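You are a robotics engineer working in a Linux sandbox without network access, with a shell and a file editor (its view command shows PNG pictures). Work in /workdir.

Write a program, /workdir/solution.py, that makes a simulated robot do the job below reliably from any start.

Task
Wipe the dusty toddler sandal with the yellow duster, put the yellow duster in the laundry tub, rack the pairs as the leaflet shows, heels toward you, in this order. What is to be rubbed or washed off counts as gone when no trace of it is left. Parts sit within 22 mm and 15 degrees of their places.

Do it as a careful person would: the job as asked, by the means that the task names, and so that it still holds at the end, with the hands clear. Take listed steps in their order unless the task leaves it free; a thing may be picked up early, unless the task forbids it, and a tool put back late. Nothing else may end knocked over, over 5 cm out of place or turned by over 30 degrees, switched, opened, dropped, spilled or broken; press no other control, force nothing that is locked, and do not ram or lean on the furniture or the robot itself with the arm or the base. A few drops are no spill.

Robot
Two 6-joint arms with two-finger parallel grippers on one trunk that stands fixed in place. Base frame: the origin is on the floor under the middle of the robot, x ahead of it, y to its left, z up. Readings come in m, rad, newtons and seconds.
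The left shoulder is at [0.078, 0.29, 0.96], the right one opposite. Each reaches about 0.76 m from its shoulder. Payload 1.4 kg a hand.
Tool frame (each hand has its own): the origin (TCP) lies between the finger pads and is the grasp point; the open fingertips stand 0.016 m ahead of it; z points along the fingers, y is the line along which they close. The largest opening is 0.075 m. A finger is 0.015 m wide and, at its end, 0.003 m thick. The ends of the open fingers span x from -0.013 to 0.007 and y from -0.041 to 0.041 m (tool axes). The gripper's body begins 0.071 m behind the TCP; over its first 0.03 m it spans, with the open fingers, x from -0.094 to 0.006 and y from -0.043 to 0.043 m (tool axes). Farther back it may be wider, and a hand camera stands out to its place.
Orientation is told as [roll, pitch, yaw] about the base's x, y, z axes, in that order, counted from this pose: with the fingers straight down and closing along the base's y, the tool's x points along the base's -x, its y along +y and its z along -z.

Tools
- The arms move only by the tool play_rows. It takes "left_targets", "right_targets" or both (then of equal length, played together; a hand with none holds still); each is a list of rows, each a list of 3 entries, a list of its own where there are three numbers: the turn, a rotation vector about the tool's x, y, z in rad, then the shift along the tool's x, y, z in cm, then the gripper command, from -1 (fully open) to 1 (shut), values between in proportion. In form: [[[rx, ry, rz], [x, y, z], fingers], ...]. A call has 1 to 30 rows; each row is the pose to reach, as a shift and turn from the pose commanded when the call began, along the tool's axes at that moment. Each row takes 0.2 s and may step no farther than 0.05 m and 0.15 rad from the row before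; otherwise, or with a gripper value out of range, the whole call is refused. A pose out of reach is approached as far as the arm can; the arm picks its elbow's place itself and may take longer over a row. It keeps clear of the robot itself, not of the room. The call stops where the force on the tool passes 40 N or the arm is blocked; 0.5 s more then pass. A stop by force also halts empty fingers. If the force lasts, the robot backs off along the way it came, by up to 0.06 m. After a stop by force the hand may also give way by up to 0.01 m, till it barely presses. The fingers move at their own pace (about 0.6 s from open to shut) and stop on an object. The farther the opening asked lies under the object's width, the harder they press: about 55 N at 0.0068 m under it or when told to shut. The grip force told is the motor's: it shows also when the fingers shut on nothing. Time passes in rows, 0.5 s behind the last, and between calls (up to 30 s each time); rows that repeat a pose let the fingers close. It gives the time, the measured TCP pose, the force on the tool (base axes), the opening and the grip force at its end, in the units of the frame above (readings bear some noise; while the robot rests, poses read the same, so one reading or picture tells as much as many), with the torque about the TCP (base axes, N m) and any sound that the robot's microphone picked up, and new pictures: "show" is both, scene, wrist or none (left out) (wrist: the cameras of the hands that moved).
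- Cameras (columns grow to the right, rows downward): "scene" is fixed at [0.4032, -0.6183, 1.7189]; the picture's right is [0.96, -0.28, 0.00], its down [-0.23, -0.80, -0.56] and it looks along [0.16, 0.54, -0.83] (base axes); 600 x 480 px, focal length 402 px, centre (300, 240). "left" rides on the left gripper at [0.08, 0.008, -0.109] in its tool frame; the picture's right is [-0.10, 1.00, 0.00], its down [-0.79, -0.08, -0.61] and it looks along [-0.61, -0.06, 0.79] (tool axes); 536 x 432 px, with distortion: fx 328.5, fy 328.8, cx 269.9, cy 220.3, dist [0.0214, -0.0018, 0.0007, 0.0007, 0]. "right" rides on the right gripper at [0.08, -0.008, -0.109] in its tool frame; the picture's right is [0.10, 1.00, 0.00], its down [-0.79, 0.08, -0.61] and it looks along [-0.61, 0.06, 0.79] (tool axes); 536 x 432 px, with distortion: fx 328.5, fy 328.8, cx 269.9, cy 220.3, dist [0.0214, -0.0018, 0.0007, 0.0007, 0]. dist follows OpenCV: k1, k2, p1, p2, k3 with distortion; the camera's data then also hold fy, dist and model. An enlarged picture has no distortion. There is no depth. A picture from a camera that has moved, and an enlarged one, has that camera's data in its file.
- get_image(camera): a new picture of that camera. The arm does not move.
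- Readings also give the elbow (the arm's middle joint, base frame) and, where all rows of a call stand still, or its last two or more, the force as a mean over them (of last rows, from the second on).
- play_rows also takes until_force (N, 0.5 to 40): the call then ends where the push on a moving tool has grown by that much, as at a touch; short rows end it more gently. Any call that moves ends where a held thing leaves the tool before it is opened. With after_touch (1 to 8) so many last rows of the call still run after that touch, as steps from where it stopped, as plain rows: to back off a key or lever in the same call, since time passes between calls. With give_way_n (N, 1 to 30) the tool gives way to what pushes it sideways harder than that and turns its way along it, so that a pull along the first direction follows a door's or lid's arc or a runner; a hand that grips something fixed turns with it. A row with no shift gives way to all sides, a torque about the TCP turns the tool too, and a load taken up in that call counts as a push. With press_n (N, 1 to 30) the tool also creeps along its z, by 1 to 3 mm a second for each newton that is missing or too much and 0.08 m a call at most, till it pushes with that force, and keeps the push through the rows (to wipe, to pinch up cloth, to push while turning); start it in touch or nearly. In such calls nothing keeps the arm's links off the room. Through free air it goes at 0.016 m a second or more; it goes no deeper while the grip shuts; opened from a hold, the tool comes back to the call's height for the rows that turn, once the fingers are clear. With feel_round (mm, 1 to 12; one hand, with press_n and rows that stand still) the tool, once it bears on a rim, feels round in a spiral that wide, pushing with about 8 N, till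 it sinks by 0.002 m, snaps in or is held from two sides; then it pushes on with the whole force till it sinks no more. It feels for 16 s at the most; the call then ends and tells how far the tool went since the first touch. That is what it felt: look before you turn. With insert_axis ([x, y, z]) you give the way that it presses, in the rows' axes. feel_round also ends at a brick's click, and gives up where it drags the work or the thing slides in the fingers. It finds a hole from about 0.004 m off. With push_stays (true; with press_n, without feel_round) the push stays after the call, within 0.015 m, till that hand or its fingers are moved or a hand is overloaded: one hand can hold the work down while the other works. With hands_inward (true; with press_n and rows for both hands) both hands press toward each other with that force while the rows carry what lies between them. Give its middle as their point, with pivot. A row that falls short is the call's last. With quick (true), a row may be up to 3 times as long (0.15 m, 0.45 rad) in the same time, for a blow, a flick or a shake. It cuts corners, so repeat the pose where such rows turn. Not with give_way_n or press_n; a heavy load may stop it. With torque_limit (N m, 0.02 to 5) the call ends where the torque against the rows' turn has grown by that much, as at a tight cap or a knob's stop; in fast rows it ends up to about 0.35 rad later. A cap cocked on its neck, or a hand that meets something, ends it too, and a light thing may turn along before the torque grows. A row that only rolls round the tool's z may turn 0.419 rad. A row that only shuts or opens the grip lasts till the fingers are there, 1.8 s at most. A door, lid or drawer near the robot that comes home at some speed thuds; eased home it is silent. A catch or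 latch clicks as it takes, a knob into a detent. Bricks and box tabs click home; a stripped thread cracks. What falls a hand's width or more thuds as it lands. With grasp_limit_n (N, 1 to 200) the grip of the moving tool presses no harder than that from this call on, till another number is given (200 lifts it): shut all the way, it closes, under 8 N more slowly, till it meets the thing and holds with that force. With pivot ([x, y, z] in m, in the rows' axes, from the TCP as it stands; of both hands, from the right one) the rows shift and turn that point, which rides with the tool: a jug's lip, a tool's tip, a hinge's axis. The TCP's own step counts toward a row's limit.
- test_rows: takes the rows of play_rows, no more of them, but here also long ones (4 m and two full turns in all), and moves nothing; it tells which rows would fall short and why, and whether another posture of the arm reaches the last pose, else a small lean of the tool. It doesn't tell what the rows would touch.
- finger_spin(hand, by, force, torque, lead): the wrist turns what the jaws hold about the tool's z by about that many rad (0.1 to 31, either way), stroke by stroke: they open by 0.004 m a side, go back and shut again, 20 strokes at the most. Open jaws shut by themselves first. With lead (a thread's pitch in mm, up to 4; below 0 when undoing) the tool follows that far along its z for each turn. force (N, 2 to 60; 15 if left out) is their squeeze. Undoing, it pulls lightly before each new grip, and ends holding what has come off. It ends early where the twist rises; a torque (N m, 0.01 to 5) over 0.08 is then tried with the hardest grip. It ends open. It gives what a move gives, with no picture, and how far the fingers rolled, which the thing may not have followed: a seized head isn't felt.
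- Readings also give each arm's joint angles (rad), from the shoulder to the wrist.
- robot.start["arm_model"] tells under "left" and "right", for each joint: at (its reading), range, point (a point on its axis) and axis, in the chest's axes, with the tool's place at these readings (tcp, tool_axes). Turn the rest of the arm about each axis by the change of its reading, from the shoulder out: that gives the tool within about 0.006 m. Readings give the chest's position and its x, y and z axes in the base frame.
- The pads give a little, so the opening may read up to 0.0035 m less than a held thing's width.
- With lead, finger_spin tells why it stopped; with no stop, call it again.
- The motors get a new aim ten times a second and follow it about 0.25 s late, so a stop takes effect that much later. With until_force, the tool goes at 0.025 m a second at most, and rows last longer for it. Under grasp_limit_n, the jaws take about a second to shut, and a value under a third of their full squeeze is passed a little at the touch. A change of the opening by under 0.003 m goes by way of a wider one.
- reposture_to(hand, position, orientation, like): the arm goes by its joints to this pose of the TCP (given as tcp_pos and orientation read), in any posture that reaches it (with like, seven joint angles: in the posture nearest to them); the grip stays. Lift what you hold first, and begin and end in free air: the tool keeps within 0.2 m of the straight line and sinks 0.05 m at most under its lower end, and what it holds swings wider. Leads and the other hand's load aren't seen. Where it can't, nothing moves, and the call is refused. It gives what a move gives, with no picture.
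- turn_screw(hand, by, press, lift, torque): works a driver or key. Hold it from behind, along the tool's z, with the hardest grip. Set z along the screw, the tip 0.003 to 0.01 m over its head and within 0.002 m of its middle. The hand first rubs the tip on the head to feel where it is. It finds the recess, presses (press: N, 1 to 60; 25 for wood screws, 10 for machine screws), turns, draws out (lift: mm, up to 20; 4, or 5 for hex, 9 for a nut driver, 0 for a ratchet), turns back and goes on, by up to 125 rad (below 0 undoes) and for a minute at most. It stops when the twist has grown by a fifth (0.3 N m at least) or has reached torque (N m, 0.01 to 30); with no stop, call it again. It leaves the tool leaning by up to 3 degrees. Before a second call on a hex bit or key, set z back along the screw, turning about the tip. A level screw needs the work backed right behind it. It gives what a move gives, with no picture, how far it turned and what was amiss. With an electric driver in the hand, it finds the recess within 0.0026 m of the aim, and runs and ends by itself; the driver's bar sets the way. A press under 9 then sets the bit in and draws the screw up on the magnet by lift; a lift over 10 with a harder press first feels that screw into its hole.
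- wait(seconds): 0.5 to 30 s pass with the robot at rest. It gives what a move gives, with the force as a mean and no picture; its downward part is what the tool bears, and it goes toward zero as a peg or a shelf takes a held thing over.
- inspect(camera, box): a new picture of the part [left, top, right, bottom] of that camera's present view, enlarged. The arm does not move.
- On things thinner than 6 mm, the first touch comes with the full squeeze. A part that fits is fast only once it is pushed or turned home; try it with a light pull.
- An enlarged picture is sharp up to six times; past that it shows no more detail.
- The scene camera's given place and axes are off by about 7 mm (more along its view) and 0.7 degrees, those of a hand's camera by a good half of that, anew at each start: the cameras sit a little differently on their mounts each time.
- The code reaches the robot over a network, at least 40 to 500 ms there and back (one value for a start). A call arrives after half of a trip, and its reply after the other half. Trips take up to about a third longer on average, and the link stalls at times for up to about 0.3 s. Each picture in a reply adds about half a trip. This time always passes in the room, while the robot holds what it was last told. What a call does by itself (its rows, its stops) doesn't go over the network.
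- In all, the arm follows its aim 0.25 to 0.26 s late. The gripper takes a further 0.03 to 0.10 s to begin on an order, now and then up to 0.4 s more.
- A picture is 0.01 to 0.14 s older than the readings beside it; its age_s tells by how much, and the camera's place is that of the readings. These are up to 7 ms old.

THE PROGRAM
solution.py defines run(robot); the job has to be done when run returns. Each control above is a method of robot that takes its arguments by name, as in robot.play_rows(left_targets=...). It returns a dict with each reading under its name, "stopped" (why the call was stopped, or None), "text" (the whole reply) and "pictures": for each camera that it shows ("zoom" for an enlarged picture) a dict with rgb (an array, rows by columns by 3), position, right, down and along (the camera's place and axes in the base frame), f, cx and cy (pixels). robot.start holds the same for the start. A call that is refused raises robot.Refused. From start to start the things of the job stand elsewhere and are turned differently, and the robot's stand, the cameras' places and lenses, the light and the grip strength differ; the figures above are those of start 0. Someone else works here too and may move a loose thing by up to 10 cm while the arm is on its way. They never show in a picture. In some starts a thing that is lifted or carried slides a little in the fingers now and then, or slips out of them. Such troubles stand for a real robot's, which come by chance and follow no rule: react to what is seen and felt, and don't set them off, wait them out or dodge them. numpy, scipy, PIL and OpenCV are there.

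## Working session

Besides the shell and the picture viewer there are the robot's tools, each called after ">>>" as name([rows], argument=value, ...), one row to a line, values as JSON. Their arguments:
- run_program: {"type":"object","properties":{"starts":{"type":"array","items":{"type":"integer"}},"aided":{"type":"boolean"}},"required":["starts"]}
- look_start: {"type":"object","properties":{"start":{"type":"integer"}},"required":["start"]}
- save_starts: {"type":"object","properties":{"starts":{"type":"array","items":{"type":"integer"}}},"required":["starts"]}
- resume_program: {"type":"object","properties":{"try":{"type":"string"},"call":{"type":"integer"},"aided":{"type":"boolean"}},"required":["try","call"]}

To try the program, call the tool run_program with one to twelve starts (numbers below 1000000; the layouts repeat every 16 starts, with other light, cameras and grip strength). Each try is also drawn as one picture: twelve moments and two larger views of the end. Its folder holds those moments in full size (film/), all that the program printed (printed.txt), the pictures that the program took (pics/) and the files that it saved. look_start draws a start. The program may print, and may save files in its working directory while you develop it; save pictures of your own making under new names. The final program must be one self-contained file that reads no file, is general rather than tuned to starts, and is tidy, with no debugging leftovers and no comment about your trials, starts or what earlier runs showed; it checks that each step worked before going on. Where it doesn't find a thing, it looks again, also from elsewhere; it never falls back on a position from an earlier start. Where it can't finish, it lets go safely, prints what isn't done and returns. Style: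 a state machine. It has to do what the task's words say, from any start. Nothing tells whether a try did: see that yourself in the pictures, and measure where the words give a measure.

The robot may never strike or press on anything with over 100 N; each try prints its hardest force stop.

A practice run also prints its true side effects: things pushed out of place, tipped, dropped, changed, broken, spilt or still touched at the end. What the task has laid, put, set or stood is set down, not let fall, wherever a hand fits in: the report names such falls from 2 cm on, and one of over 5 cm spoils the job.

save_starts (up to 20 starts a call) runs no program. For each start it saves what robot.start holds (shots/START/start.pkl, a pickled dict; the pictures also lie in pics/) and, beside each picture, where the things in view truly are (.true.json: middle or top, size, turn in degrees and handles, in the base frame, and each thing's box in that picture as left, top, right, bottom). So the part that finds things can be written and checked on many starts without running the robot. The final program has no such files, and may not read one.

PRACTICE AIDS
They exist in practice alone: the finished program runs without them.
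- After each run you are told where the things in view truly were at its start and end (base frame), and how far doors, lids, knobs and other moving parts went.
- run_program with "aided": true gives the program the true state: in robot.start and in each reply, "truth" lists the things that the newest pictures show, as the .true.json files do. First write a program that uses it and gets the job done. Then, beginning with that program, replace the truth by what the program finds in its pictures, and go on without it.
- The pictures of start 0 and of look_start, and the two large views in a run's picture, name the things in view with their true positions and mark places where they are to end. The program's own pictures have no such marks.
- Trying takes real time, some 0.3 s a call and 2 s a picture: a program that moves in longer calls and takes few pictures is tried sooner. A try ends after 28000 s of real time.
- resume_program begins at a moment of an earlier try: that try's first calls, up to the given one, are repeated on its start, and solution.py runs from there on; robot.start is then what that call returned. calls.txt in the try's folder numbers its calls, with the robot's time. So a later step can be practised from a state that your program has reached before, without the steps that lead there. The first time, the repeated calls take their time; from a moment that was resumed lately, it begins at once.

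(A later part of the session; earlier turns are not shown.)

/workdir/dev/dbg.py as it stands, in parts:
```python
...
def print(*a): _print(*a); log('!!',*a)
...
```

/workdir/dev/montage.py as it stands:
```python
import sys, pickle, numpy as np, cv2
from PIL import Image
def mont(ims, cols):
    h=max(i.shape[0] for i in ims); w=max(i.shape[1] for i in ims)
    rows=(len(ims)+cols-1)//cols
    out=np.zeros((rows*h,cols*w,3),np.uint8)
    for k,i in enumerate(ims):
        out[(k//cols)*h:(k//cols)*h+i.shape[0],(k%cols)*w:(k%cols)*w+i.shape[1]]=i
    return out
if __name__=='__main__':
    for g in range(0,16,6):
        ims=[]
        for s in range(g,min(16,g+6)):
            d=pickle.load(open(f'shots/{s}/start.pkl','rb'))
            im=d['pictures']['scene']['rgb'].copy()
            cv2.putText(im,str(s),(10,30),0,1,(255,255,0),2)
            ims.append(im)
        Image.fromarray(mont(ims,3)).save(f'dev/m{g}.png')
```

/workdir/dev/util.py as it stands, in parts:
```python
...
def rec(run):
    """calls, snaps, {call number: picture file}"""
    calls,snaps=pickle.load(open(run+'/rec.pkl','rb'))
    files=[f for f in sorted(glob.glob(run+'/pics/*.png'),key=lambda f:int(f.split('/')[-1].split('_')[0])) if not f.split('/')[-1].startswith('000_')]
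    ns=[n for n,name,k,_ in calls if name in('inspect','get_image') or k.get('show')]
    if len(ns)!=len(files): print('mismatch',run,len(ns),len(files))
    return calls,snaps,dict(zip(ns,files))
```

```bash
cd /workdir; cat src/70_skills.py src/60_plan.py
```

```text
# ---------------------------------------------------------------- handling things

CLOTH_HEIGHT = TABLE + 0.22
NO_BALLS = np.zeros((0, 4))


def way_out(axes):
    """The steepest direction in the plane between the fingers."""
    way = UP - axes[2, 1] * axes[:, 1]
    return way / np.linalg.norm(way)


class Hands:
    """What the hands do with shoes and cloth. Each skill raises Trouble where it sees or feels that it failed."""

    def __init__(self, scene, planner, arms):
        self.scene, self.planner, self.arms = scene, planner, arms

    def other(self, arm):
        return self.arms[self.arms[0] is arm]

    def cover(self):
        return np.vstack([arm.balls(arm.now) for arm in self.arms])

    def travel(self, arm, position, axes, lowest=0.0, load=NO_BALLS, step=0.04):
        """Take the tool to a pose, or to above it: straight up, then across at the lowest height that clears all.

        Gives the place that it was taken to.
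        """
        balls = np.vstack([hand_balls(max(arm.width, arm.opening)), load])
        for height in np.arange(max(lowest, TABLE + 0.04), TABLE + 0.33, 0.01):
            ends = [arm.posture(np.r_[point[:2], max(point[2], height)], turned)
                    for point, turned in (arm.pose(arm.wanted), (position, axes))]
            postures = arm.kin.limited(np.linspace(*ends, 41))
            positions, turns = arm.pose(postures)
            if room(balls, positions - 0.008 * UP, turns, self.scene.obstacles()).min() >= WANTED_ROOM:
                break
        else:
            raise Trouble(f"the {arm.side} hand has no free way")
        if height > arm.aim[2] + 0.005:
            arm.move(positions[0], 0.02, turns[0])
        arm.follow(postures, step)
        return positions[-1]

    def park(self, arm):
        if not arm.parked and not arm.holds:
            self.travel(arm, *arm.pose(arm.rest), step=0.045)

    def look(self, arms, pose, subject=None, slope=deg(65), keen=0.5):
        """Bring a hand's camera over a pose and look; see Planner.viewpoint and Scene.sight."""
        arm, position, axes = self.planner.viewpoint(arms, pose, slope, keen)
        self.park(self.other(arm))
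        arm.opening = FULL_OPENING
        self.travel(arm, position, axes)
        return self.scene.sight(arm, subject)

    def look_at(self, arms, shoe, **how):
        """Bring a shoe's pose up to date by a close look. Gives the view; without the shoe, searches all of it."""
        view, fits = self.look(arms, shoe.pose, shoe, **how)
        if self.scene.credit(shoe, fits[shoe]) < 1.3:
            shoe.misses.append(shoe.pose)
            shoe.put(None)
            self.scene.find_shoes([view], CLEAR_FIT)
            raise Trouble(f"the {shoe.name} is not where it was")
        shoe.put(fits[shoe].pose)
        shoe.last_place, shoe.misses = shoe.pose[:3], []
        return view

    def touch_down(self, arm, height, press):
        """Lower the tool until it is held up by `press` metres, or is well below the height where that should happen.

        Gives its lag in free air.
        """
        free = arm.lag
        while arm.lag < free + press and arm.position[2] > height - 0.012:
            arm.shift(-0.008 * UP, 0.005)
        return free

    def pick(self, shoe, grasp):
        arm = grasp.arm
        position, axes = tool_poses(grasp, shoe.pose)
        lowest = self.scene.floor(position[None]) + 0.03
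        spare = room(hand_balls(grasp.opening), position[None], axes[None], self.scene.obstacles(shoe), lowest)[0]
        opening = arm.opening = np.clip(grasp.opening + spare - 0.007, grasp.opening, FULL_OPENING)
        self.travel(arm, position, axes, shoe.solid[..., 2].max() + 0.025)
        fit, shoe.doubtful = self.scene.sight(arm, shoe, just_seen=True)[1][shoe], True
        if merit(fit) < 1.1 or apart(fit.pose, shoe.pose) > 0.012:
            raise Trouble(f"the {shoe.name} has moved")
        shoe.pose = fit.pose
        position, axes = tool_poses(grasp, shoe.pose)
        way = way_out(axes)
        above = position + way * (arm.position[2] - position[2]) / way[2]
        arm.move(above, 0.01, axes)
        arm.settle(above, axes)
        arm.shift(position + 0.006 * way - above, 0.012)
        if arm.position[2] > position[2] + 0.024 or np.linalg.norm(arm.settle(position, axes)) > 0.011:
            raise Trouble(f"the fingers did not get round the {shoe.name}")
        arm.grip(shoe)
        if not grasp.opening - 0.034 < arm.width < grasp.opening - 0.005:
            arm.release(opening)
            raise Trouble(f"the fingers did not close properly on the {shoe.name}")
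        shoe.put(None)
        shoe.held, shoe.set_down, shoe.passed = True, False, False

    def place(self, shoe, grasp, target):
        """Carry a held shoe to a pose and set it down. If it comes down early on the rack, try clear of the rail."""
        arm, on_rack = grasp.arm, self.scene.floor(target[None, :3])[0] > TABLE
        position, axes = tool_poses(grasp, target)
        outline = (placed(shoe.shape.points[::2], target) - position) @ axes
        above = self.travel(arm, position, axes, position[2] + 0.03, np.c_[outline, np.zeros(len(outline))], 0.03)
        arm.settle(above, axes)
        arm.shift(position + 0.024 * UP - above, 0.015)
        if arm.position[2] > position[2] + 0.045 and on_rack:
            raise Trouble(f"the {shoe.name} met something on its way down")
        arm.settle(np.r_[position[:2], arm.position[2]], axes, tries=1)
        free = self.touch_down(arm, position[2], 0.008)
        if arm.position[2] > position[2] + 0.009 and on_rack:
            arm.shift((arm.lag - free + 0.012) * UP, 0.008)
            arm.shift(-0.008 * axes_of(target)[:, 0], 0.005)
            free = self.touch_down(arm, position[2], 0.008)
            if arm.position[2] > position[2] + 0.016:
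                raise Trouble(f"the {shoe.name} does not come down on the rack")
        if not arm.holds:
            raise Trouble(f"the {shoe.name} has left the fingers")
        arm.shift(max(arm.lag - free - 0.006, 0) * UP, 0.005)
        arm.release(max(grasp.opening, arm.width + 0.016))
        shoe.put(target, doubtful=True)
        shoe.held, shoe.set_down, shoe.last_place = False, True, target[:3]
        arm.shift((shoe.solid[..., 2].max() + 0.03 - position[2]) * way_out(axes), 0.015)

    def pinch_duster(self):
        """Press the open fingers on the duster, shut them and lift it. Gives the arm that holds it."""
        scene, middle = self.scene, self.scene.cloth.mean(0)
        points = scene.cloth[::max(1, len(scene.cloth) // 50)]
        points = np.vstack([np.c_[points[:, :2], scene.floor(points) + rise] for rise in (0, 0.025, 0.05)])
        extra = 400 * ((points - middle + [0.012, 0, 0])[:, :2] ** 2).sum(1) + 80 * (points[:, 2] - scene.floor(points))
        obstacles = scene.obstacles(scene.duster)
        arm, position, axes = self.planner.fingertip_pose(points, extra, obstacles, "take the duster")
        self.park(self.other(arm))
        arm.opening = NARROW_OPENING
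        self.travel(arm, position, axes, position[2] + 0.06)
        scene.confirm_duster()
        arm.move(position + 0.025 * UP, 0.015)
        arm.settle(position + 0.025 * UP, axes, 0.004, 1)
        self.touch_down(arm, position[2], 0.01)
        arm.grip(scene.duster)
        scene.forget_duster()
        arm.shift(0.08 * UP, 0.015)
        if not arm.holds:
            raise Trouble("the fingers did not get hold of the duster")
        return arm

    def wipe(self, arm, axes, sandal, back, front, rounds=5):
        """Rub the duster to and fro between two stations of the sandal's footbed, its tail laid behind the heel.

        It is drawn off backward, so that no corner of it stays under the straps.
        """
        def tool(station, height):
            return spot((station, 0, height), sandal.pose) - axes @ FINGERTIP

        start = tool((back + front) / 2, 0.045)
        self.travel(arm, tool(-0.12, 0.2), axes, CLOTH_HEIGHT, step=0.03)
        arm.move(tool(-0.12, 0.045), 0.025)
        arm.move(start, 0.025)
        arm.settle(start, axes)
        free = self.touch_down(arm, tool(0, 0.022)[2], 0.008)
        along, across = about(2, sandal.pose[3]).T[:2]
        lags = {back: -0.014, front: -0.003}
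        for end in [back, front] * rounds + [back]:
            drift = (tool(end, 0) - arm.position) @ across * across + (arm.lag - free - 0.015) * UP
            arm.shift(((tool(end, 0) - arm.aim) @ along + lags[end]) * along + (0.4 * drift).clip(-0.003, 0.003), 0.015)
            miss = tool(end, 0) - arm.position
            lags[end] = np.clip(lags[end] + 0.6 * miss @ along, -0.035, 0.008)
            if arm.position[2] < tool(0, 0.011)[2]:
                break
        arm.move(arm.position + 0.012 * UP, 0.015)
        arm.move(tool(-0.11, 0.045), 0.015)
        arm.move(tool(-0.11, 0.2), 0.025)

    def stand_by(self, arm, point):
        """Hold the duster over the table, where the arm does not hide this point from the scene camera."""
        positions = self.scene.places(span(0.2, 0.05), span(0.5, 0.05)).reshape(-1, 3)
        positions = positions[self.scene.on_table(positions)] * [1, 1, 0] + CLOTH_HEIGHT * UP
        outward = positions - arm.kin.base
        axes = attitude(np.arctan2(outward[:, 1], outward[:, 0]), deg(35))
        costs = strain(arm, positions, axes, 0.01) + 0.3 * np.linalg.norm(positions - arm.position, axis=1)
        for number in np.flatnonzero(np.isfinite(costs)):
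            duster = np.r_[positions[number] - 0.07 * UP, 0.07]
            balls = np.vstack([arm.balls(arm.posture(positions[number], axes[number])), duster])
            costs[number] += 20 * max(0.08 - clearance(self.scene.camera.eye, point[None], balls)[0], 0)
        best = cheapest(costs, "hold the duster aside")
        self.travel(arm, positions[best], axes[best], step=0.03)

    def hand_over(self, giver):
        """Pass the hanging duster to the other hand, above the table."""
        taker, side = self.other(giver), SIDES[giver.side]
        meeting = np.array([self.scene.rack.pose[0] - 0.14, 0.0, CLOTH_HEIGHT + 0.04])
        giving, taking = attitude(-side * deg(50), deg(60)), attitude(side * deg(50), deg(85))
        self.travel(giver, meeting - giving @ FINGERTIP, giving, step=0.03)
        giver.settle(meeting - giving @ FINGERTIP, giving, 0.004, 1)
        position = meeting - 0.045 * UP + 0.005 * taking[:, 2]
        taker.opening = FULL_OPENING
        self.travel(taker, position - 0.09 * taking[:, 2], taking)
        taker.settle(position - 0.09 * taking[:, 2], taking, 0.004, 1)
        taker.shift(0.09 * taking[:, 2], 0.02)
        taker.settle(position, taking, 0.004, 1)
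        taker.grip(self.scene.duster)
        if not taker.holds:
            taker.release(FULL_OPENING)
            taker.shift(-0.1 * taking[:, 2], 0.02)
            raise Trouble("the other hand did not get hold of the duster")
        giver.release(0.05)
        giver.shift(-0.1 * giving[:, 2], 0.025)

    def lay_duster(self, arm, position, axes, into=None):
        """Lower the duster until the tool is at this pose, and let go."""
        self.travel(arm, position, axes, CLOTH_HEIGHT, step=0.03)
        if into:
            self.scene.confirm(into, self.cover())
        arm.move(position + 0.06 * UP, 0.015, axes)
        arm.settle(position + 0.06 * UP, axes, 0.005, 1)
        arm.shift(-0.06 * UP, 0.008)
        arm.release(NARROW_OPENING)
        arm.move(position + 0.1 * UP - 0.03 * axes[:, 2] * [1, 1, 0], 0.02)

    def let_go(self, arm):
        """Lower what a hand holds until it rests on whatever is below, and leave it there."""
        self.touch_down(arm, self.scene.floor(arm.position[None])[0] + 0.03, 0.012)
        arm.release(max(NARROW_OPENING, arm.width + 0.016))
        arm.shift(0.08 * UP, 0.015)


# ---------------------------------------------------------------- planning

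NARROW_OPENING = 0.061
WANTED_ROOM = 0.012
FINGERTIP = np.array([0.005, 0.0, 0.016])
CAMERA = np.array([0.08, 0.008, -0.109])

# A way to hold a shoe: round this point of it and with this opening, the hand tilted so, rolled so about the shoe's
# length, and with its camera at the heel (facing 0) or the toe (pi).
Grasp = namedtuple("Grasp", "arm point opening tilt roll facing")
Move = namedtuple("Move", "shoe grasp target cost")


def room(balls, positions, axes, obstacles, lowest=TABLE):
    """How far the balls keep from the table and the obstacles at these tool poses; fingertips may go below `lowest`."""
    least, lowest = np.zeros(len(positions)), np.broadcast_to(lowest, len(positions))
    for part in np.array_split(np.arange(len(positions)), len(positions) // 2000 + 1):
        points = positions[part, None] + balls[:, :3] @ np.swapaxes(axes[part], 1, 2)
        points[..., 2] = np.maximum(points[..., 2], lowest[part, None] * (balls[:, 2] > -0.02))
        least[part] = (points[..., 2] - TABLE - balls[:, 3]).min(1)
        for thing in obstacles:
            near = np.linalg.norm(positions[part] - thing.pose[:3], axis=1) < thing.shape.radius + 0.22
            distances = thing.distance(points[near])
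            distances = np.where(distances > 0.055, 1.0, distances - balls[:, 3])
            least[part[near]] = np.minimum(least[part[near]], distances.min(1, initial=1.0))
    return least


def strain(arm, positions, axes, lift=0.06):
    """A cost for tool poses near the limits of an arm; infinite where it could not also lift or aim a bit farther."""
    outward = (positions - arm.kin.base) * [1, 1, 0]
    outward *= 0.008 / np.linalg.norm(outward, axis=-1, keepdims=True)
    slack = np.minimum(arm.slack(positions + outward - 0.008 * UP, axes), arm.slack(positions + lift * UP, axes))
    return np.where(slack > 0.03, 3 * np.maximum(0.3 - slack, 0) ** 2, np.inf)


def crowding(distance):
    """A cost for coming this near to something."""
    return np.where(distance > 0.0015, 1.5 * np.maximum(1 - distance / WANTED_ROOM, 0) ** 2, np.inf)


def tool_poses(grasp, poses):
    """Where the tool is when it holds a shoe at these poses."""
    return spot(grasp.point, poses), axes_of(poses) @ about(0, -grasp.roll) @ attitude(grasp.facing, grasp.tilt)


def cheapest(costs, what):
    if not np.isfinite(costs).any():
        raise Trouble(f"there is no way to {what}")
    return np.argmin(costs)


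class Planner:
    """Chooses tool poses that an arm can reach and that leave the hand room."""

    def __init__(self, scene, arms):
        self.scene, self.arms = scene, arms

    def heel_grasps(self, shoe):
        return [Grasp(arm, (station, 0, shoe.kind.grip_height), NARROW_OPENING, tilt, 0.0, facing) for arm in self.arms
                for station in (-0.04, -0.05) for tilt in deg(np.arange(-12, 64, 3)) for facing in (0.0, np.pi)]

    def all_grasps(self, shoe):
        """The grasps that take a shoe from above however it lies: across its width or, on its side, its height."""
        turns, holds = quarters(shoe.pose[5]), []
        for station in (-0.05, -0.04, -0.02, 0.0):
            if turns % 2:
                top = shoe.shape.points[np.abs(shoe.shape.points[:, 0] - station) < 0.015, 2].max()
                holds.append(((station, 0.013 * turns, top / 2), min(top + 0.024, FULL_OPENING)))
            else:
                height = 0.01 if turns else shoe.kind.grip_height
                holds.append(((station, 0, height), NARROW_OPENING + 0.2 * (station + 0.05)))
        return [Grasp(arm, *hold, tilt, deg(90 * turns + lean), facing) for arm in self.arms for hold in holds
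                for tilt in deg(np.arange(-30, 67, 6)) for lean in (0, -18, 18) for facing in (0.0, np.pi)]

    def costs(self, grasps, poses, obstacles):
        """The cost of each grasp (rows) on a shoe at each pose (columns)."""
        table = np.zeros((len(grasps), len(poses)))
        for row, grasp in zip(table, grasps):
            positions, axes = tool_poses(grasp, poses)
            row += strain(grasp.arm, positions, axes) + 0.1 * abs(grasp.tilt) + 8 * abs(grasp.point[0] + 0.04)
            floor = self.scene.floor(positions)
            lower_tip = positions[:, 2] + FINGERTIP[2] * axes[:, 2, 2] - grasp.opening / 2 * np.abs(axes[:, 2, 1])
            row[lower_tip < floor - 0.004] = np.inf
            able = np.isfinite(row)
            spare = room(hand_balls(grasp.opening), positions[able], axes[able], obstacles, floor[able] + WANTED_ROOM)
            row[able] += crowding(spare)
            row += 2 * abs(np.sin(2 * grasp.roll))
        return table + 0.5

    def free_poses(self, obstacles):
        """Poses on the table at which a shoe would stand clear of all else."""
        poses = grid(np.arange(-0.23, 0.03, 0.02), span(0.6, 0.02), [0.0], deg(np.arange(0, 360, 15)), [0], [0])
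        poses[:, :3] = placed(poses[:, :3], self.scene.rack.pose)
        poses = poses[self.scene.on_table(placed(grid([-0.05, 0.05], [-0.015, 0.015], [0.0]), poses)).all(1)]
        for thing in obstacles:
            spine = placed(grid(span(0.045, 0.0225), [0], [0]), poses)
            poses = poses[thing.distance(spine).min(1) > 0.03 + WANTED_ROOM]
        return poses

    def stops(self, shoe, roll, obstacles):
        """Free poses for a shoe taken at this roll: upright or, if it lay tumbled, rolled so far that it tips on."""
        poses, turns = self.free_poses(obstacles), quarters(roll)
        if turns:
            rolls = deg([32 * turns] if turns % 2 else [-120, -105, 105, 120])
            poses = np.vstack([poses + [0, 0, 0, 0, 0, roll] for roll in rolls])
            poses[:, 2] += TABLE + 0.005 - placed(shoe.shape.points, poses)[..., 2].min(1)
        return poses

    def first_move(self, shoe, obstacles):
        """The first move of the cheapest way to the shoe's place, with the cost of the whole way.

        On the way the shoe may be set down and taken anew, by another grasp or the other hand, up to three times.
        """
        goal, grasps = self.scene.goal(shoe), self.heel_grasps(shoe)
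        take, give = self.costs(grasps, np.array([shoe.pose, goal]), obstacles).T
        best = Move(shoe, grasps[(take + give).argmin()], goal, (take + give).min())
        if best.cost > take.min() + give.min() + 1:
            stops = self.free_poses(obstacles)
            way = np.linalg.norm(stops[:, :3] - shoe.pose[:3], axis=1) + np.linalg.norm(stops[:, :3] - goal[:3], axis=1)
            there = self.costs(grasps, stops, obstacles) + 0.15 * way + 0.03 * np.abs(wrap(stops[:, 3]))
            onward = give
            for _ in range(3):
                by_stop = there + (there + onward[:, None]).min(0)
                onward = np.minimum(give, by_stop.min(1, initial=np.inf))
            number = (take + onward).argmin()
            if take[number] + onward[number] < best.cost:
                best = Move(shoe, grasps[number], stops[by_stop[number].argmin()], take[number] + onward[number])
        return best

    def move_aside(self, shoe, away_from=None):
        """The cheapest move that takes a shoe, however it lies, to a free pose; if need be far from some points."""
        obstacles, grasps = self.scene.obstacles(shoe), self.all_grasps(shoe)
        take = self.costs(grasps, shoe.pose[None], obstacles)[:, 0]
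        chosen = np.argsort(take)[:100]
        grasps, stops = [grasps[number] for number in chosen], self.stops(shoe, shoe.pose[5], obstacles)
        costs = take[chosen, None] + self.costs(grasps, stops, obstacles) + 0.1 * np.abs(wrap(stops[:, 3]))
        costs += 0.5 * np.linalg.norm(stops[:, :3] - shoe.pose[:3], axis=1) + 3 * np.abs(stops[:, 5])
        if away_from is not None:
            costs += 30 * np.maximum(0.22 - np.linalg.norm(stops[:, None, :2] - away_from[:, :2], axis=2).min(1), 0)
        grasp, stop = np.unravel_index(cheapest(costs, f"move the {shoe.name}"), costs.shape)
        return Move(shoe, grasps[grasp], stops[stop], costs[grasp, stop])

    def free_up(self, shoe):
        """The move that takes a shoe to a free pose or, if the fingers have no room at it, one of its neighbours."""
        gaps = {other: other.distance(shoe.solid[:, 0]).min() for other in self.scene.shoes if other is not shoe}
        for other in [shoe] + [other for other in sorted(gaps, key=gaps.get) if gaps[other] < 0.03]:
            with suppress(Trouble):
                return self.move_aside(other, None if other is shoe else shoe.pose[None])
        raise Trouble(f"there is no way to get at the {shoe.name}")

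    def next_move(self, shoe):
        """A move towards racking the shoe: its own, or that of a shoe in the way."""
        move = self.first_move(shoe, self.scene.obstacles(shoe))
        if np.isfinite(move.cost):
            return move
        busy = np.array([shoe.pose[:3], spot((-0.17, 0, 0), self.scene.goal(shoe))])
        loose = [other for other in self.scene.shoes if other is not shoe and not self.scene.racked(other)]
        loose.sort(key=lambda other: np.linalg.norm(other.pose[:2] - busy[:, :2], axis=1).min())
        for group in [[other] for other in loose[:4]] + [loose[:2], loose[:4]]:
            if group and np.isfinite(self.first_move(shoe, self.scene.obstacles(shoe, *group)).cost):
                with suppress(Trouble):
                    return self.move_aside(group[0], busy)
        return self.free_up(shoe)

    def set_down(self, shoe, grasp):
        """The move that takes a held shoe to the nearest free pose."""
        obstacles = self.scene.obstacles()
        stops = self.stops(shoe, grasp.roll, obstacles)
        costs = self.costs([grasp], stops, obstacles)[0] + 0.1 * np.abs(wrap(stops[:, 3]))
        costs += 3 * np.linalg.norm(stops[:, :3] - grasp.arm.position, axis=1)
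        return Move(shoe, grasp, stops[cheapest(costs, f"set the {shoe.name} down")], costs.min())

    def viewpoint(self, arms, pose, slope, keen):
        """The best arm and tool pose to look at a thing with: along its heading, and down at the slope.

        A slope past the vertical looks against the heading. `keen` is the cost of each radian that the look is off.
        """
        yaw, slopes, twist = grid(deg(np.arange(-180, 180, 20)), deg(np.arange(25, 91, 5)), deg(span(120, 30))).T
        gaze = about(2, pose[3] + yaw) @ about(1, slopes) @ about(0, twist)
        axes, options = gaze @ attitude(0.0, deg(66)), []
        along, across, up = (gaze[..., 0] @ about(2, pose[3])).T
        off = np.abs(np.arctan2(-up, along) - slope) + 2 * np.abs(across)
        for arm in arms:
            to_tool = -axes @ (CAMERA * [1, SIDES[arm.side], 1])
            positions = pose[:3] + 0.02 * UP - gaze[..., 0] * ((0.095 - to_tool[:, 2]) / -up)[:, None] + to_tool
            costs = strain(arm, positions, axes, 0.01) + keen * off + 0.4 * np.abs(twist) + 0.4 * arm.parked
            able = np.isfinite(costs)
            spare = room(hand_balls(FULL_OPENING), positions[able], axes[able], self.scene.obstacles())
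            costs[able] += crowding(spare - 0.01)
            options.append((costs.min(), arm, positions[costs.argmin()], axes[costs.argmin()]))
        return options[cheapest([option[0] for option in options], "get a hand's camera there")][1:]

    def wiping_pose(self, arms, sandal):
        """The best arm and tool axes for rubbing a sandal's footbed; the first of the arms is preferred."""
        twist, tilt = grid(deg(np.arange(-180, 180, 20)), deg(np.arange(10, 56, 5))).T
        axes, options = attitude(sandal.pose[3] + twist, tilt), []
        positions = spot((-0.04, 0, 0.02), sandal.pose) - axes @ FINGERTIP
        forward = 0.03 * about(2, sandal.pose[3])[:, 0]
        for number, arm in enumerate(arms):
            costs = strain(arm, positions + forward, axes) + strain(arm, positions, axes, 0.15)
            costs += np.abs(tilt - deg(25)) + 2 * np.abs(twist) + 2 * number
            costs += crowding(room(hand_balls(0.0), positions, axes, self.scene.obstacles(sandal)))
            options.append((costs.min(), arm, axes[costs.argmin()]))
        return options[cheapest([option[0] for option in options], "wipe the sandal")][1:]

    def fingertip_pose(self, points, extra, obstacles, what):
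        """The best arm and tool pose that bring the fingertips down on one of the points, each with an extra cost."""
        index, twist, tilt = grid(np.arange(len(points)), deg(span(90, 10)), deg(np.arange(10, 66, 5))).T
        tips, balls, options = points[index.astype(int)], hand_balls(NARROW_OPENING), []
        for arm in self.arms:
            outward = tips - arm.kin.base
            axes = attitude(np.arctan2(outward[:, 1], outward[:, 0]) + twist, tilt)
            positions = tips - axes @ FINGERTIP
            costs = strain(arm, positions, axes) + extra[index.astype(int)] + 0.1 * tilt + 0.2 * np.abs(twist)
            able = np.isfinite(costs)
            spare = room(balls, positions[able], axes[able], obstacles, tips[able, 2] + WANTED_ROOM)
            costs[able] += crowding(spare - 0.004)
            options.append((costs.min(), arm, positions[costs.argmin()], axes[costs.argmin()]))
        return options[cheapest([option[0] for option in options], what)][1:]
```

```bash
cd /workdir; cat dev/dbg.py; cat dev/lg.sh; cat dev/v.py; cat dev/replay.py; cat dev/final.py; ls runs | tail -30
```

```text
# ======== development only
import pickle, time, traceback
np.set_printoptions(precision=4, suppress=True, linewidth=200)
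LOG=open('log.txt','w')
def log(*a): LOG.write(' '.join(str(x) for x in a)+'\n'); LOG.flush()
def mm(v): return (np.asarray(v)*1000).round().astype(int).tolist()
class Rec:
    def __init__(s,robot): s.r=robot; s.start=robot.start; s.Refused=robot.Refused; s.n=0; s.calls=[]; s.truth=robot.start.get('truth'); s.t=0
    def __getattr__(s,name):
        def f(**k):
            r=getattr(s.r,name)(**k); s.n+=1; s.t=r.get('time_s',s.t)
            s.calls.append((s.n,name,{a:b for a,b in k.items() if 'targets' not in a},{a:b for a,b in r.items() if a not in('pictures',)}))
            if r.get('truth'): s.truth=r['truth']
            if r.get('stopped'): log('   STOP',s.n,r['stopped'])
            snd=[l for l in r.get('text','').split('\n') if 'sound' in l or 'heard' in l]
            if snd: log('   SOUND',s.n,snd)
            return r
        return f
def kname(shoe): return shoe.name.split()[1]
def tpose(t): return np.array([t['centre'][0],t['centre'][1],t['centre'][2]-t['size'][2]/2,np.radians(t["yaw"]+90),0,0])
def truth_of(R,shoe,p):
    T=[t for t in (R.truth or []) if kname(shoe) in t['name'] and 'centre' in t and 'size' in t]
    if not T: return '-'
    t=min(T,key=lambda t:np.linalg.norm(np.array(t['centre'][:2])-p[:2])); q=tpose(t)
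    return f"true{mm(q[:3])} {np.degrees(wrap(q[3])):.0f} tilt{t['tilt']} d{mm(p[:2]-q[:2])} {np.degrees(wrap(p[3]-q[3])):.0f}"
SNAP=[]
def snap(job,tag):
    SNAP.append(dict(n=job.robot.n,tag=tag,poses={t.name:None if t.pose is None else t.pose.copy() for t in [job.scene.rack,job.scene.tub,job.scene.duster,job.scene.leaflet]+job.scene.shoes},
        arms={a.side:dict(faults=a.faults.copy(),doubt=a.doubt.copy(),mount=a.mount,wanted=a.wanted.copy(),ordered=a.ordered.copy(),opening=a.opening) for a in job.arms},ground=job.scene.ground,sway=getattr(job.scene,'sway',None),
        flags={k:v for k,v in job.__dict__.items() if isinstance(v,(int,bool,float,np.bool_))}))
def wrap_method(cls,name,after=None,before=None):
    f=getattr(cls,name)
    def g(self,*a,**k):
        b=before(self,*a,**k) if before else None
        r=f(self,*a,**k)
        if after: after(self,r,b,*a,**k)
        return r
    setattr(cls,name,g)
JOB=[]
for st in State:
    if hasattr(Job,st.name.lower()):
        def before(job,st=st):
            m=job.move; extra=''
            if st.name=='APPROACH': extra=f"{m.shoe.name} {m.grasp.arm.side} tilt{np.degrees(m.grasp.tilt):.0f} st{m.grasp.point[0]} roll{np.degrees(m.grasp.roll):.0f} f{m.grasp.facing:.0f} -> {mm(m.target[:3])} {np.degrees(m.target[3]):.0f} cost{m.cost:.2f}"
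            log(f"{job.robot.n} t{job.robot.t:.0f} {st.name}",extra); snap(job,st.name)
        wrap_method(Job,st.name.lower(),before=before)
def after_sight(sc,r,b,arm,subject=None,**k):
    fits=r[1]
    log(f"   sight#{sc.robot.n} {arm.side} q{mm(arm.faults[[0,3,4,5]])} w{mm(arm.faults[6:9])} inn{mm(arm.inn)}",' '.join(f"{t.name[0]}{t.name.split()[-1][:2]}:{merit(f):.1f}/{f.share:.1f}" for t,f in fits.items()))
    if subject: log(f"     {subject.name} moved{mm(fits[subject].pose[:2]-b[:2])} {np.degrees(wrap(fits[subject].pose[3]-b[3])):.0f} {np.degrees(fits[subject].pose[4:]).round() if askew(fits[subject].pose) else str()}",truth_of(sc.robot,subject,fits[subject].pose))
def before_sight(sc,arm,subject=None,**k):
    snap(JOB[0],('sight',arm.side,subject.name if subject else None)); return subject.pose.copy() if subject else None
wrap_method(Scene,'sight',after_sight,before_sight)
wrap_method(Arm,'learn',lambda a,r,b,sway,sp:setattr(a,'inn',sway))
def after_survey(sc,r,b,cover):
    lost=[f"{t.name} {merit(f):.1f}/{f.share:.1f}->{merit(t.last_fit):.1f}/{t.last_fit.share:.1f} {1000*apart(f.pose,t.last_fit.pose):.0f}" for t,d,f in [(t,d,f or t.last_fit) for t,d,f in b] if t.doubtful and not d and t.last_fit]
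    if lost: log('   doubt',lost)
wrap_method(Scene,'survey',after_survey,lambda sc,cover:[(t,t.doubtful,t.last_fit) for t in sc.known()])
def after_search(sc,r,b):
    for s in b: log('   found',s.name,None if s.pose is None else truth_of(sc.robot,s,s.pose))
wrap_method(Scene,'search',after_search,lambda sc:sc.missing())
def after_find(sc,r,b,views,least):
    for s in r: log('   candidate',s.name,mm(s.pose[:3]),np.degrees(s.pose[3:]).round(),truth_of(sc.robot,s,s.pose))
wrap_method(Scene,'find_shoes',after_find)
wrap_method(Scene,'dust',lambda sc,r,b,view,s:'sandal' in s.name and log('   dust',r,truth_of(sc.robot,s,s.pose)))
def after_left(sc,r,b,view,shoe):
    e=unplaced(view.eye,shoe.pose); log(f"     leftness {shoe.name} y{shoe.pose[1]:.2f} {100*r:.1f} side{e[1]*1000:.0f} el{np.degrees(np.arctan2(e[2],-e[0])):.0f}")
wrap_method(Scene,'leftness',after_left)
wrap_method(Job,'tell_feet',lambda j,r,b:r is State.SURVEY and log("   TOLD",[(l.pose[1]>r.pose[1])==(kname(l)=='sandal') for l,r in zip(j.scene.shoes[::2],j.scene.shoes[1::2]) if l.pose is not None and r.pose is not None],j.scene.sandal and j.scene.sandal.name))
def cheat(job,*a):
    if CHEAT:
        for l,r in zip(job.scene.shoes[::2],job.scene.shoes[1::2]):
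            if (l.pose[1]>r.pose[1])!=(kname(l)=='sandal'): (l.pose,l.doubtful),(r.pose,r.doubtful)=(r.pose,r.doubtful),(l.pose,l.doubtful); l.last_fit=r.last_fit=None
def before_choose(job):
    if not job.lacking() and not hasattr(job,'cheated'): job.cheated=True; cheat(job)
wrap_method(Job,'choose',before=before_choose)
wrap_method(Arm,'settle',lambda a,r,b,p,*k,**kk:VERBOSE and log(f"   settle {a.side} {mm(b)}->{mm(a.position-p)} calls..{a.robot.n}"),lambda a,p,*k,**kk:a.position-p)
wrap_method(Arm,'grip',lambda a,r,b,o:log(f"   grip#{a.robot.n} {a.side} {o.name} w{a.width:.4f} at{mm(a.position)}"))
wrap_method(Arm,'release',lambda a,r,b,o:log(f"   release#{a.robot.n} {a.side} w{b[0]:.4f} at{mm(b[1])} moved{mm(a.position-b[1])}"),lambda a,o:(a.width,a.position))
wrap_method(Hands,'touch_down',lambda h,r,b,a,z,*k:log(f"   touch {1000*(a.position[2]-z):.0f} free{1000*r:.0f} lag{mm(a.position-a.aim)} calls..{a.robot.n}"))
CHEAT=False; VERBOSE=True
_print=print
def print(*a): _print(*a); log('!!',*a)
def run(robot):
    R=Rec(robot); t0=time.time(); c0=time.process_time()
    try:
        job=Job(R); JOB.append(job); setup(job); job.run()
    except Exception: _print(traceback.format_exc()[-900:]); log(traceback.format_exc())
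    finally:
        log(f'end calls {R.n} sim {R.t:.0f} real {time.time()-t0:.0f} cpu {time.process_time()-c0:.0f} rss {__import__("resource").getrusage(0).ru_maxrss//1024}'); pickle.dump((R.calls,SNAP),open('rec.pkl','wb'))
def setup(job): pass
#!/bin/bash
grep -vE "settle|stroke|touch " runs/$1/log.txt | sed -E 's/q\[[^]]*\] w\[[^]]*\] inn\[[^]]*\]//' | cut -c1-180
import sys; sys.path.insert(0,'/workdir/dev')
from util import *
run=sys.argv[1]; c,s,P=rec(run)
ims=[gam(loadpic(P[int(n)])['rgb'],0.7) for n in sys.argv[2:]]
ims=[cv2.resize(i,(536,432)) for i in ims]
while len(ims)%3: ims.append(ims[0]*0)
save(np.vstack([np.hstack(ims[i:i+3]) for i in range(0,len(ims),3)]))
import sys; sys.path.insert(0,'/workdir/dev')
UPTO='9'
exec(open('/workdir/dev/env.py').read())
def log(*a): pass
def mm(v): return (np.asarray(v)*1000).round().astype(int).tolist()
class Fake:
    Refused=ValueError
    def __init__(s,start): s.start=start; s.reply=None
    def play_rows(s,**k): return s.reply
_S={}
def start_of(run):
    s=int(run.split('start')[1])%16
    if s not in _S:
        d=pickle.load(open(f'/workdir/shots/{s}/start.pkl','rb')); _S[s]=d
    return _S[s]
class Replay:
    def __init__(s,run):
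        s.run=run; s.calls,s.snaps,s.P=rec(run); s.C={c[0]:c for c in s.calls}
        s.robot=Fake(start_of(run)); s.job=Job(s.robot); s.scene=s.job.scene
        s.things={t.name:t for t in [s.scene.rack,s.scene.tub,s.scene.duster,s.scene.leaflet]+s.scene.shoes}
        s.arms={a.side:a for a in s.job.arms}
    def load(s,snap):
        for k,p in snap['poses'].items(): s.things[k].put(None if p is None else np.r_[p,0,0][:6])
        for k,a in snap['arms'].items():
            for kk,v in a.items(): setattr(s.arms[k],kk,v)
        s.scene.ground=snap['ground']
        for n in range(snap['n'],0,-1):
            if 'left_tcp_pos' in s.C[n][3]:
                for a in s.arms.values(): a.read(s.C[n][3])
                break
    def sights(s):
        st=None
        for sn in s.snaps:
            if isinstance(sn['tag'],str): st=sn['tag']; continue
            n=sn['n']+1
            if n not in s.P: continue
            s.load(sn); side=sn['tag'][1]
            s.robot.reply=dict(s.C[n][3],pictures={side:loadpic(s.P[n])})
            yield n,st,s.arms[side],s.things.get(sn['tag'][2])
    def truth(s,n,shoe,p):
        T=[t for t in s.C[n][3].get('truth') or [] if shoe.name.split()[1] in t['name'] and 'centre' in t and 'size' in t]
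        if not T: return None
        return tpose(min(T,key=lambda t:np.linalg.norm(np.array(t['centre'][:2])-p[:2])))
# final.py 'runs/NNN_*' : sandal at its last hand look + tub at the last survey  (needs rec.pkl)
import sys,glob,pickle; sys.path.insert(0,'/workdir/dev')
from util import *
A=[];B=[]
for r in sorted(glob.glob(sys.argv[1])):
    calls,snaps,F=rec(r)
    S=[s for s in snaps if isinstance(s['tag'],tuple) and s['tag'][2]=='left sandal']
    if snaps[-1]['poses']['left sandal'][2]<.76: continue
    s=S[-1]; c=loadpic(F[s['n']+1]); im=gam(c['rgb'],.8); u=px(c,s['poses']['left sandal'][:3]+[-.03,0,.015]).astype(int)
    u=np.clip(u,[100,110],[436,322]); A.append(cv2.resize(im[u[1]-110:u[1]+110,u[0]-100:u[0]+100],(300,330),interpolation=cv2.INTER_CUBIC))
    cv2.putText(A[-1],r.split('start')[1],(5,20),0,.7,(0,255,0),2)
    p=snaps[-1]['poses']['tub'][:3]; Z=[n for n,name,k,_ in calls if name=='inspect']
    i=[s['n'] for s in snaps if s['tag']=='SURVEY' ]; st=[s['n'] for s in snaps if s['tag']=='STOW_DUSTER'][-1]
    n=[x for x in i if x>st][0]+2; c=loadpic(F[n]); u=px(c,p+[0,0,.02]).astype(int); h=int(.15*c['f']/np.linalg.norm(p-c['position']))
    im=np.pad(gam(c['rgb'],.8),((h,h),(h,h),(0,0))); B.append(cv2.resize(im[u[1]:u[1]+2*h,u[0]:u[0]+2*h],(300,300),interpolation=cv2.INTER_CUBIC))
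T=[np.vstack(x) for x in zip(A,B)]
while len(T)%6: T.append(T[0]*0)
save(np.vstack([np.hstack(T[i:i+6]) for i in range(0,len(T),6)]))
034_start70
034_start71
034_start72
034_start73
034_start75
034_start77
034_start78
035_start75
036_start75
037_start77
038_start65
038_start67
038_start68
038_start73
038_start76
038_start77
038_start78
038_start79
039_start80
039_start81
039_start82
039_start83
039_start84
039_start85
039_start86
039_start87
039_start88
039_start89
039_start90
039_start91
```

```bash
cd /workdir; dev/lg.sh 039_start84 | grep -nE "FETCH|STOW|HAND_OVER|grip|release|WIPE|!!" | head -20; python3 - <<'E'
import sys; sys.path.insert(0,'dev')
from util import *
c,s,P=rec('runs/039_start84')
print([ (n,name) for n,name,k,_ in c if 100<n<135 and n in P])
E
cat dev/util.py; python3 dev/v.py runs/039_start84 109 117 118 126 127 128
```

```text
67:42 t81 FETCH_DUSTER 
68:   grip#52 left duster w0.0023 at[704, 406, 757]
73:58 t108 WIPE 
76:82 t140 WIPE 
81:109 t175 STOW_DUSTER 
82:109 t175 HAND_OVER 
83:   grip#113 right duster w0.0313 at[586, 4, 950]
84:   release#114 left w0.0023 at[574, 9, 1012] moved[2, 1, 2]
87:118 t193 STOW_DUSTER 
88:   release#124 right w0.0251 at[743, -431, 779] moved[1, 0, -2]
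97:   grip#136 left left clog w0.0475 at[501, 201, 765]
99:   release#146 left w0.0465 at[676, 286, 807] moved[0, 0, 0]
111:   grip#161 left right clog w0.0466 at[489, 406, 765]
113:   release#172 left w0.0466 at[665, 217, 805] moved[0, 0, 0]
125:   grip#185 left left sandal w0.0441 at[481, 117, 756]
127:   release#195 left w0.0441 at[676, 138, 798] moved[2, -2, 2]
139:   grip#209 right right sandal w0.0443 at[503, -166, 757]
141:   release#219 right w0.0443 at[492, -147, 760] moved[0, 0, 0]
153:   grip#234 left right sandal w0.0440 at[483, -151, 756]
155:   release#245 left w0.0440 at[665, 66, 795] moved[1, 0, 1]
[(107, 'inspect'), (108, 'inspect'), (109, 'inspect'), (117, 'inspect'), (118, 'inspect'), (121, 'inspect'), (127, 'inspect'), (128, 'inspect'), (130, 'play_rows'), (132, 'play_rows')]
import numpy as np, cv2, pickle, json, glob, sys
from PIL import Image
from scipy.spatial.transform import Rotation as Rot
sys.path.insert(0,'/workdir/dev')
from montage import mont
np.set_printoptions(precision=4, suppress=True, linewidth=200)
def rv(v): return Rot.from_rotvec(np.asarray(v,float)).as_matrix()
def lg(R): return Rot.from_matrix(R).as_rotvec()
DOWN=np.diag([-1.,1,-1])
def readR(o): return Rot.from_euler('xyz',o).as_matrix()@DOWN
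def px(cam,p):
    d=np.array(p)-cam['position']; z=d@cam['along']
    return np.stack([cam['cx']+cam['f']*(d@cam['right'])/z, cam['cy']+cam['f']*(d@cam['down'])/z],-1)
def save(im,name='a'): Image.fromarray(np.clip(im,0,255).astype(np.uint8)).save(f'/workdir/dev/{name}.png')
def gam(im,g=0.6): return (255*(im/255.)**g).astype(np.uint8)
def poly(im,u,c,closed=False,t=1): cv2.polylines(im,[np.round(np.array(u)*16).astype(np.int32)],closed,c,t,cv2.LINE_AA,4)
def loadpic(f):
    c={k:(np.array(v) if isinstance(v,list) else v) for k,v in json.load(open(f[:-4]+'.json')).items()}
    c['rgb']=np.array(Image.open(f).convert('RGB')); return c
def topview(cam,c,yaw,z,L=0.09,W=0.045,res=0.00025):
    ya=np.radians(yaw+90); u=np.array([np.cos(ya),np.sin(ya),0]); v=np.array([-u[1],u[0],0])
    A,B=np.meshgrid(np.arange(L,-L,-res),np.arange(W,-W,-res),indexing='ij')
    P=np.array([c[0],c[1],z])+A[...,None]*u+B[...,None]*v
    m=px(cam,P).astype(np.float32)
    return cv2.remap(cam['rgb'],m[...,0],m[...,1],cv2.INTER_CUBIC)
def rec(run):
    """calls, snaps, {call number: picture file}"""
    calls,snaps=pickle.load(open(run+'/rec.pkl','rb'))
    files=[f for f in sorted(glob.glob(run+'/pics/*.png'),key=lambda f:int(f.split('/')[-1].split('_')[0])) if not f.split('/')[-1].startswith('000_')]
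    ns=[n for n,name,k,_ in calls if name in('inspect','get_image') or k.get('show')]
    if len(ns)!=len(files): print('mismatch',run,len(ns),len(files))
    return calls,snaps,dict(zip(ns,files))Traceback (most recent call last):
  File "/workdir/dev/v.py", line 4, in <module>
    ims=[gam(loadpic(P[int(n)])['rgb'],0.7) for n in sys.argv[2:]]
                     ~^^^^^^^^
KeyError: 126
```

View /workdir/dev/a.png

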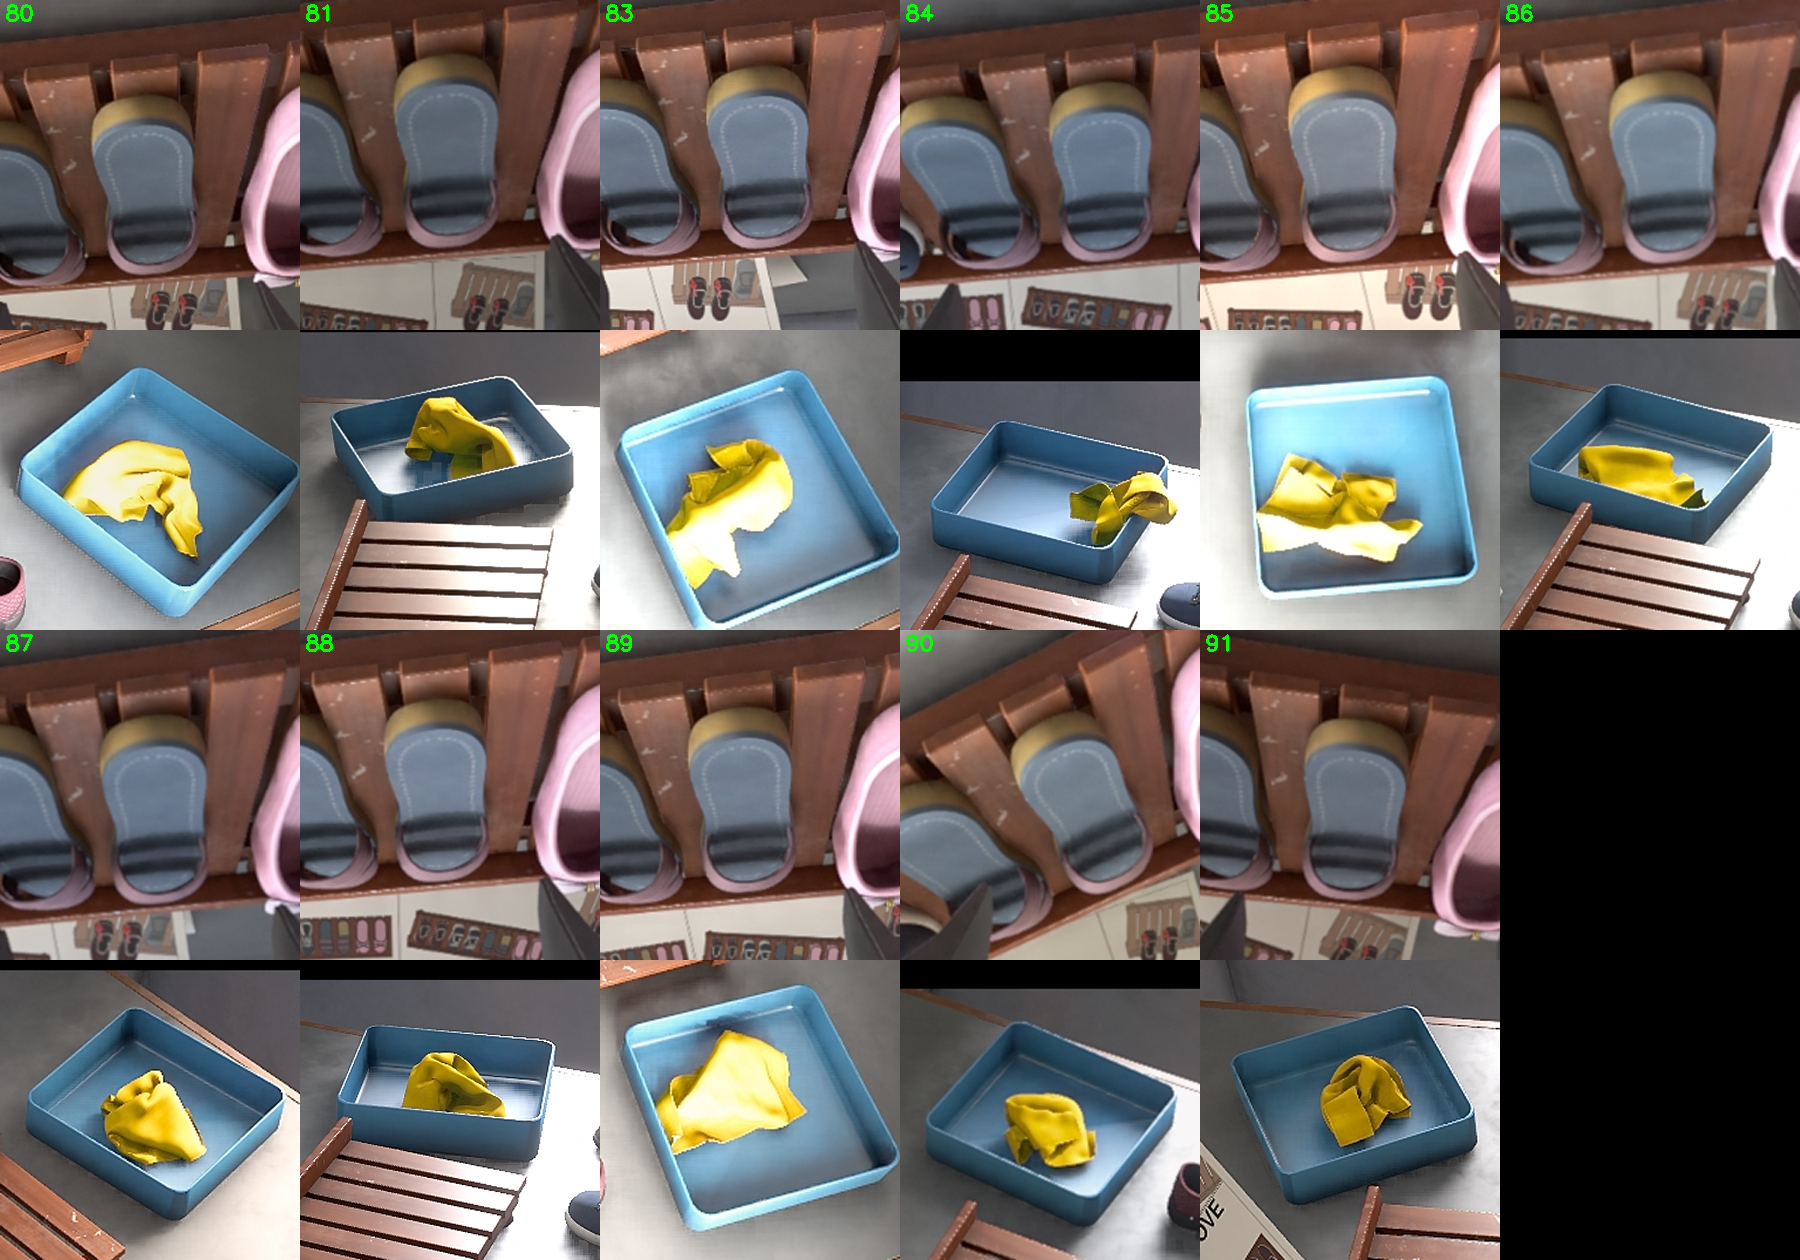

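```bash
cd /workdir; python3 dev/v.py runs/039_start84 109 117 118 121 127 128; grep -n -A12 "118 t193 STOW" runs/039_start84/log.txt | cut -c1-200; sed -n 108,130p runs/039_start84/calls.txt | cut -c1-220
```

```text
96:118 t193 STOW_DUSTER 
97-   settle right [-1, -3, 0]->[-1, -3, 0] calls..122
98-   release#124 right w0.0251 at[743, -431, 779] moved[1, 0, -2]
99-126 t211 SURVEY 
100-128 t211 CHOOSE 
101-128 t211 APPROACH left clog left tilt39 st-0.04 roll0 f0 -> [715, 286, 780] -0 cost1.14
102-   sight#130 left q[-9, -16, 7, -24] w[-1, -17, 0] inn[-1, 0, 0, 0, -2, -2] rra:2.6/0.4 lsa:2.2/0.9 rtr:2.2/0.9 rsl:2.5/0.2 lcl:2.4/1.0
103-     left clog moved[1, -1] -1  true[538, 223, 740] 7 tilt0 d[3, -18] -1
104-130 t216 PICK 
105-   sight#132 left q[-8, -18, 8, -24] w[-2, -16, 0] inn[-1, 1, 1, 0, -2, 1] rra:2.4/0.6 lsa:2.2/0.8 rtr:2.0/0.7 lcl:2.5/1.0
106-     left clog moved[0, 0] 0  true[538, 223, 740] 7 tilt0 d[3, -19] -1
107-   settle left [-3, 0, 0]->[-3, 0, 0] calls..133
108-   settle left [-2, -1, 5]->[-1, 0, 0] calls..135
108 175.4 s inspect
109 175.6 s inspect
110 177.6 s play_rows
111 182.2 s play_rows
112 183.8 s play_rows
113 185.9 s play_rows
114 187.5 s play_rows
115 189.1 s play_rows
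116 192.9 s play_rows
117 193.0 s inspect
118 193.2 s inspect
119 194.7 s play_rows
120 199.3 s play_rows
121 199.4 s inspect
122 202.0 s play_rows
123 204.2 s play_rows
124 205.6 s play_rows
125 207.3 s play_rows
126 210.9 s play_rows
127 211.0 s inspect
128 211.2 s inspect
129 215.0 s play_rows
130 215.8 s play_rows
```

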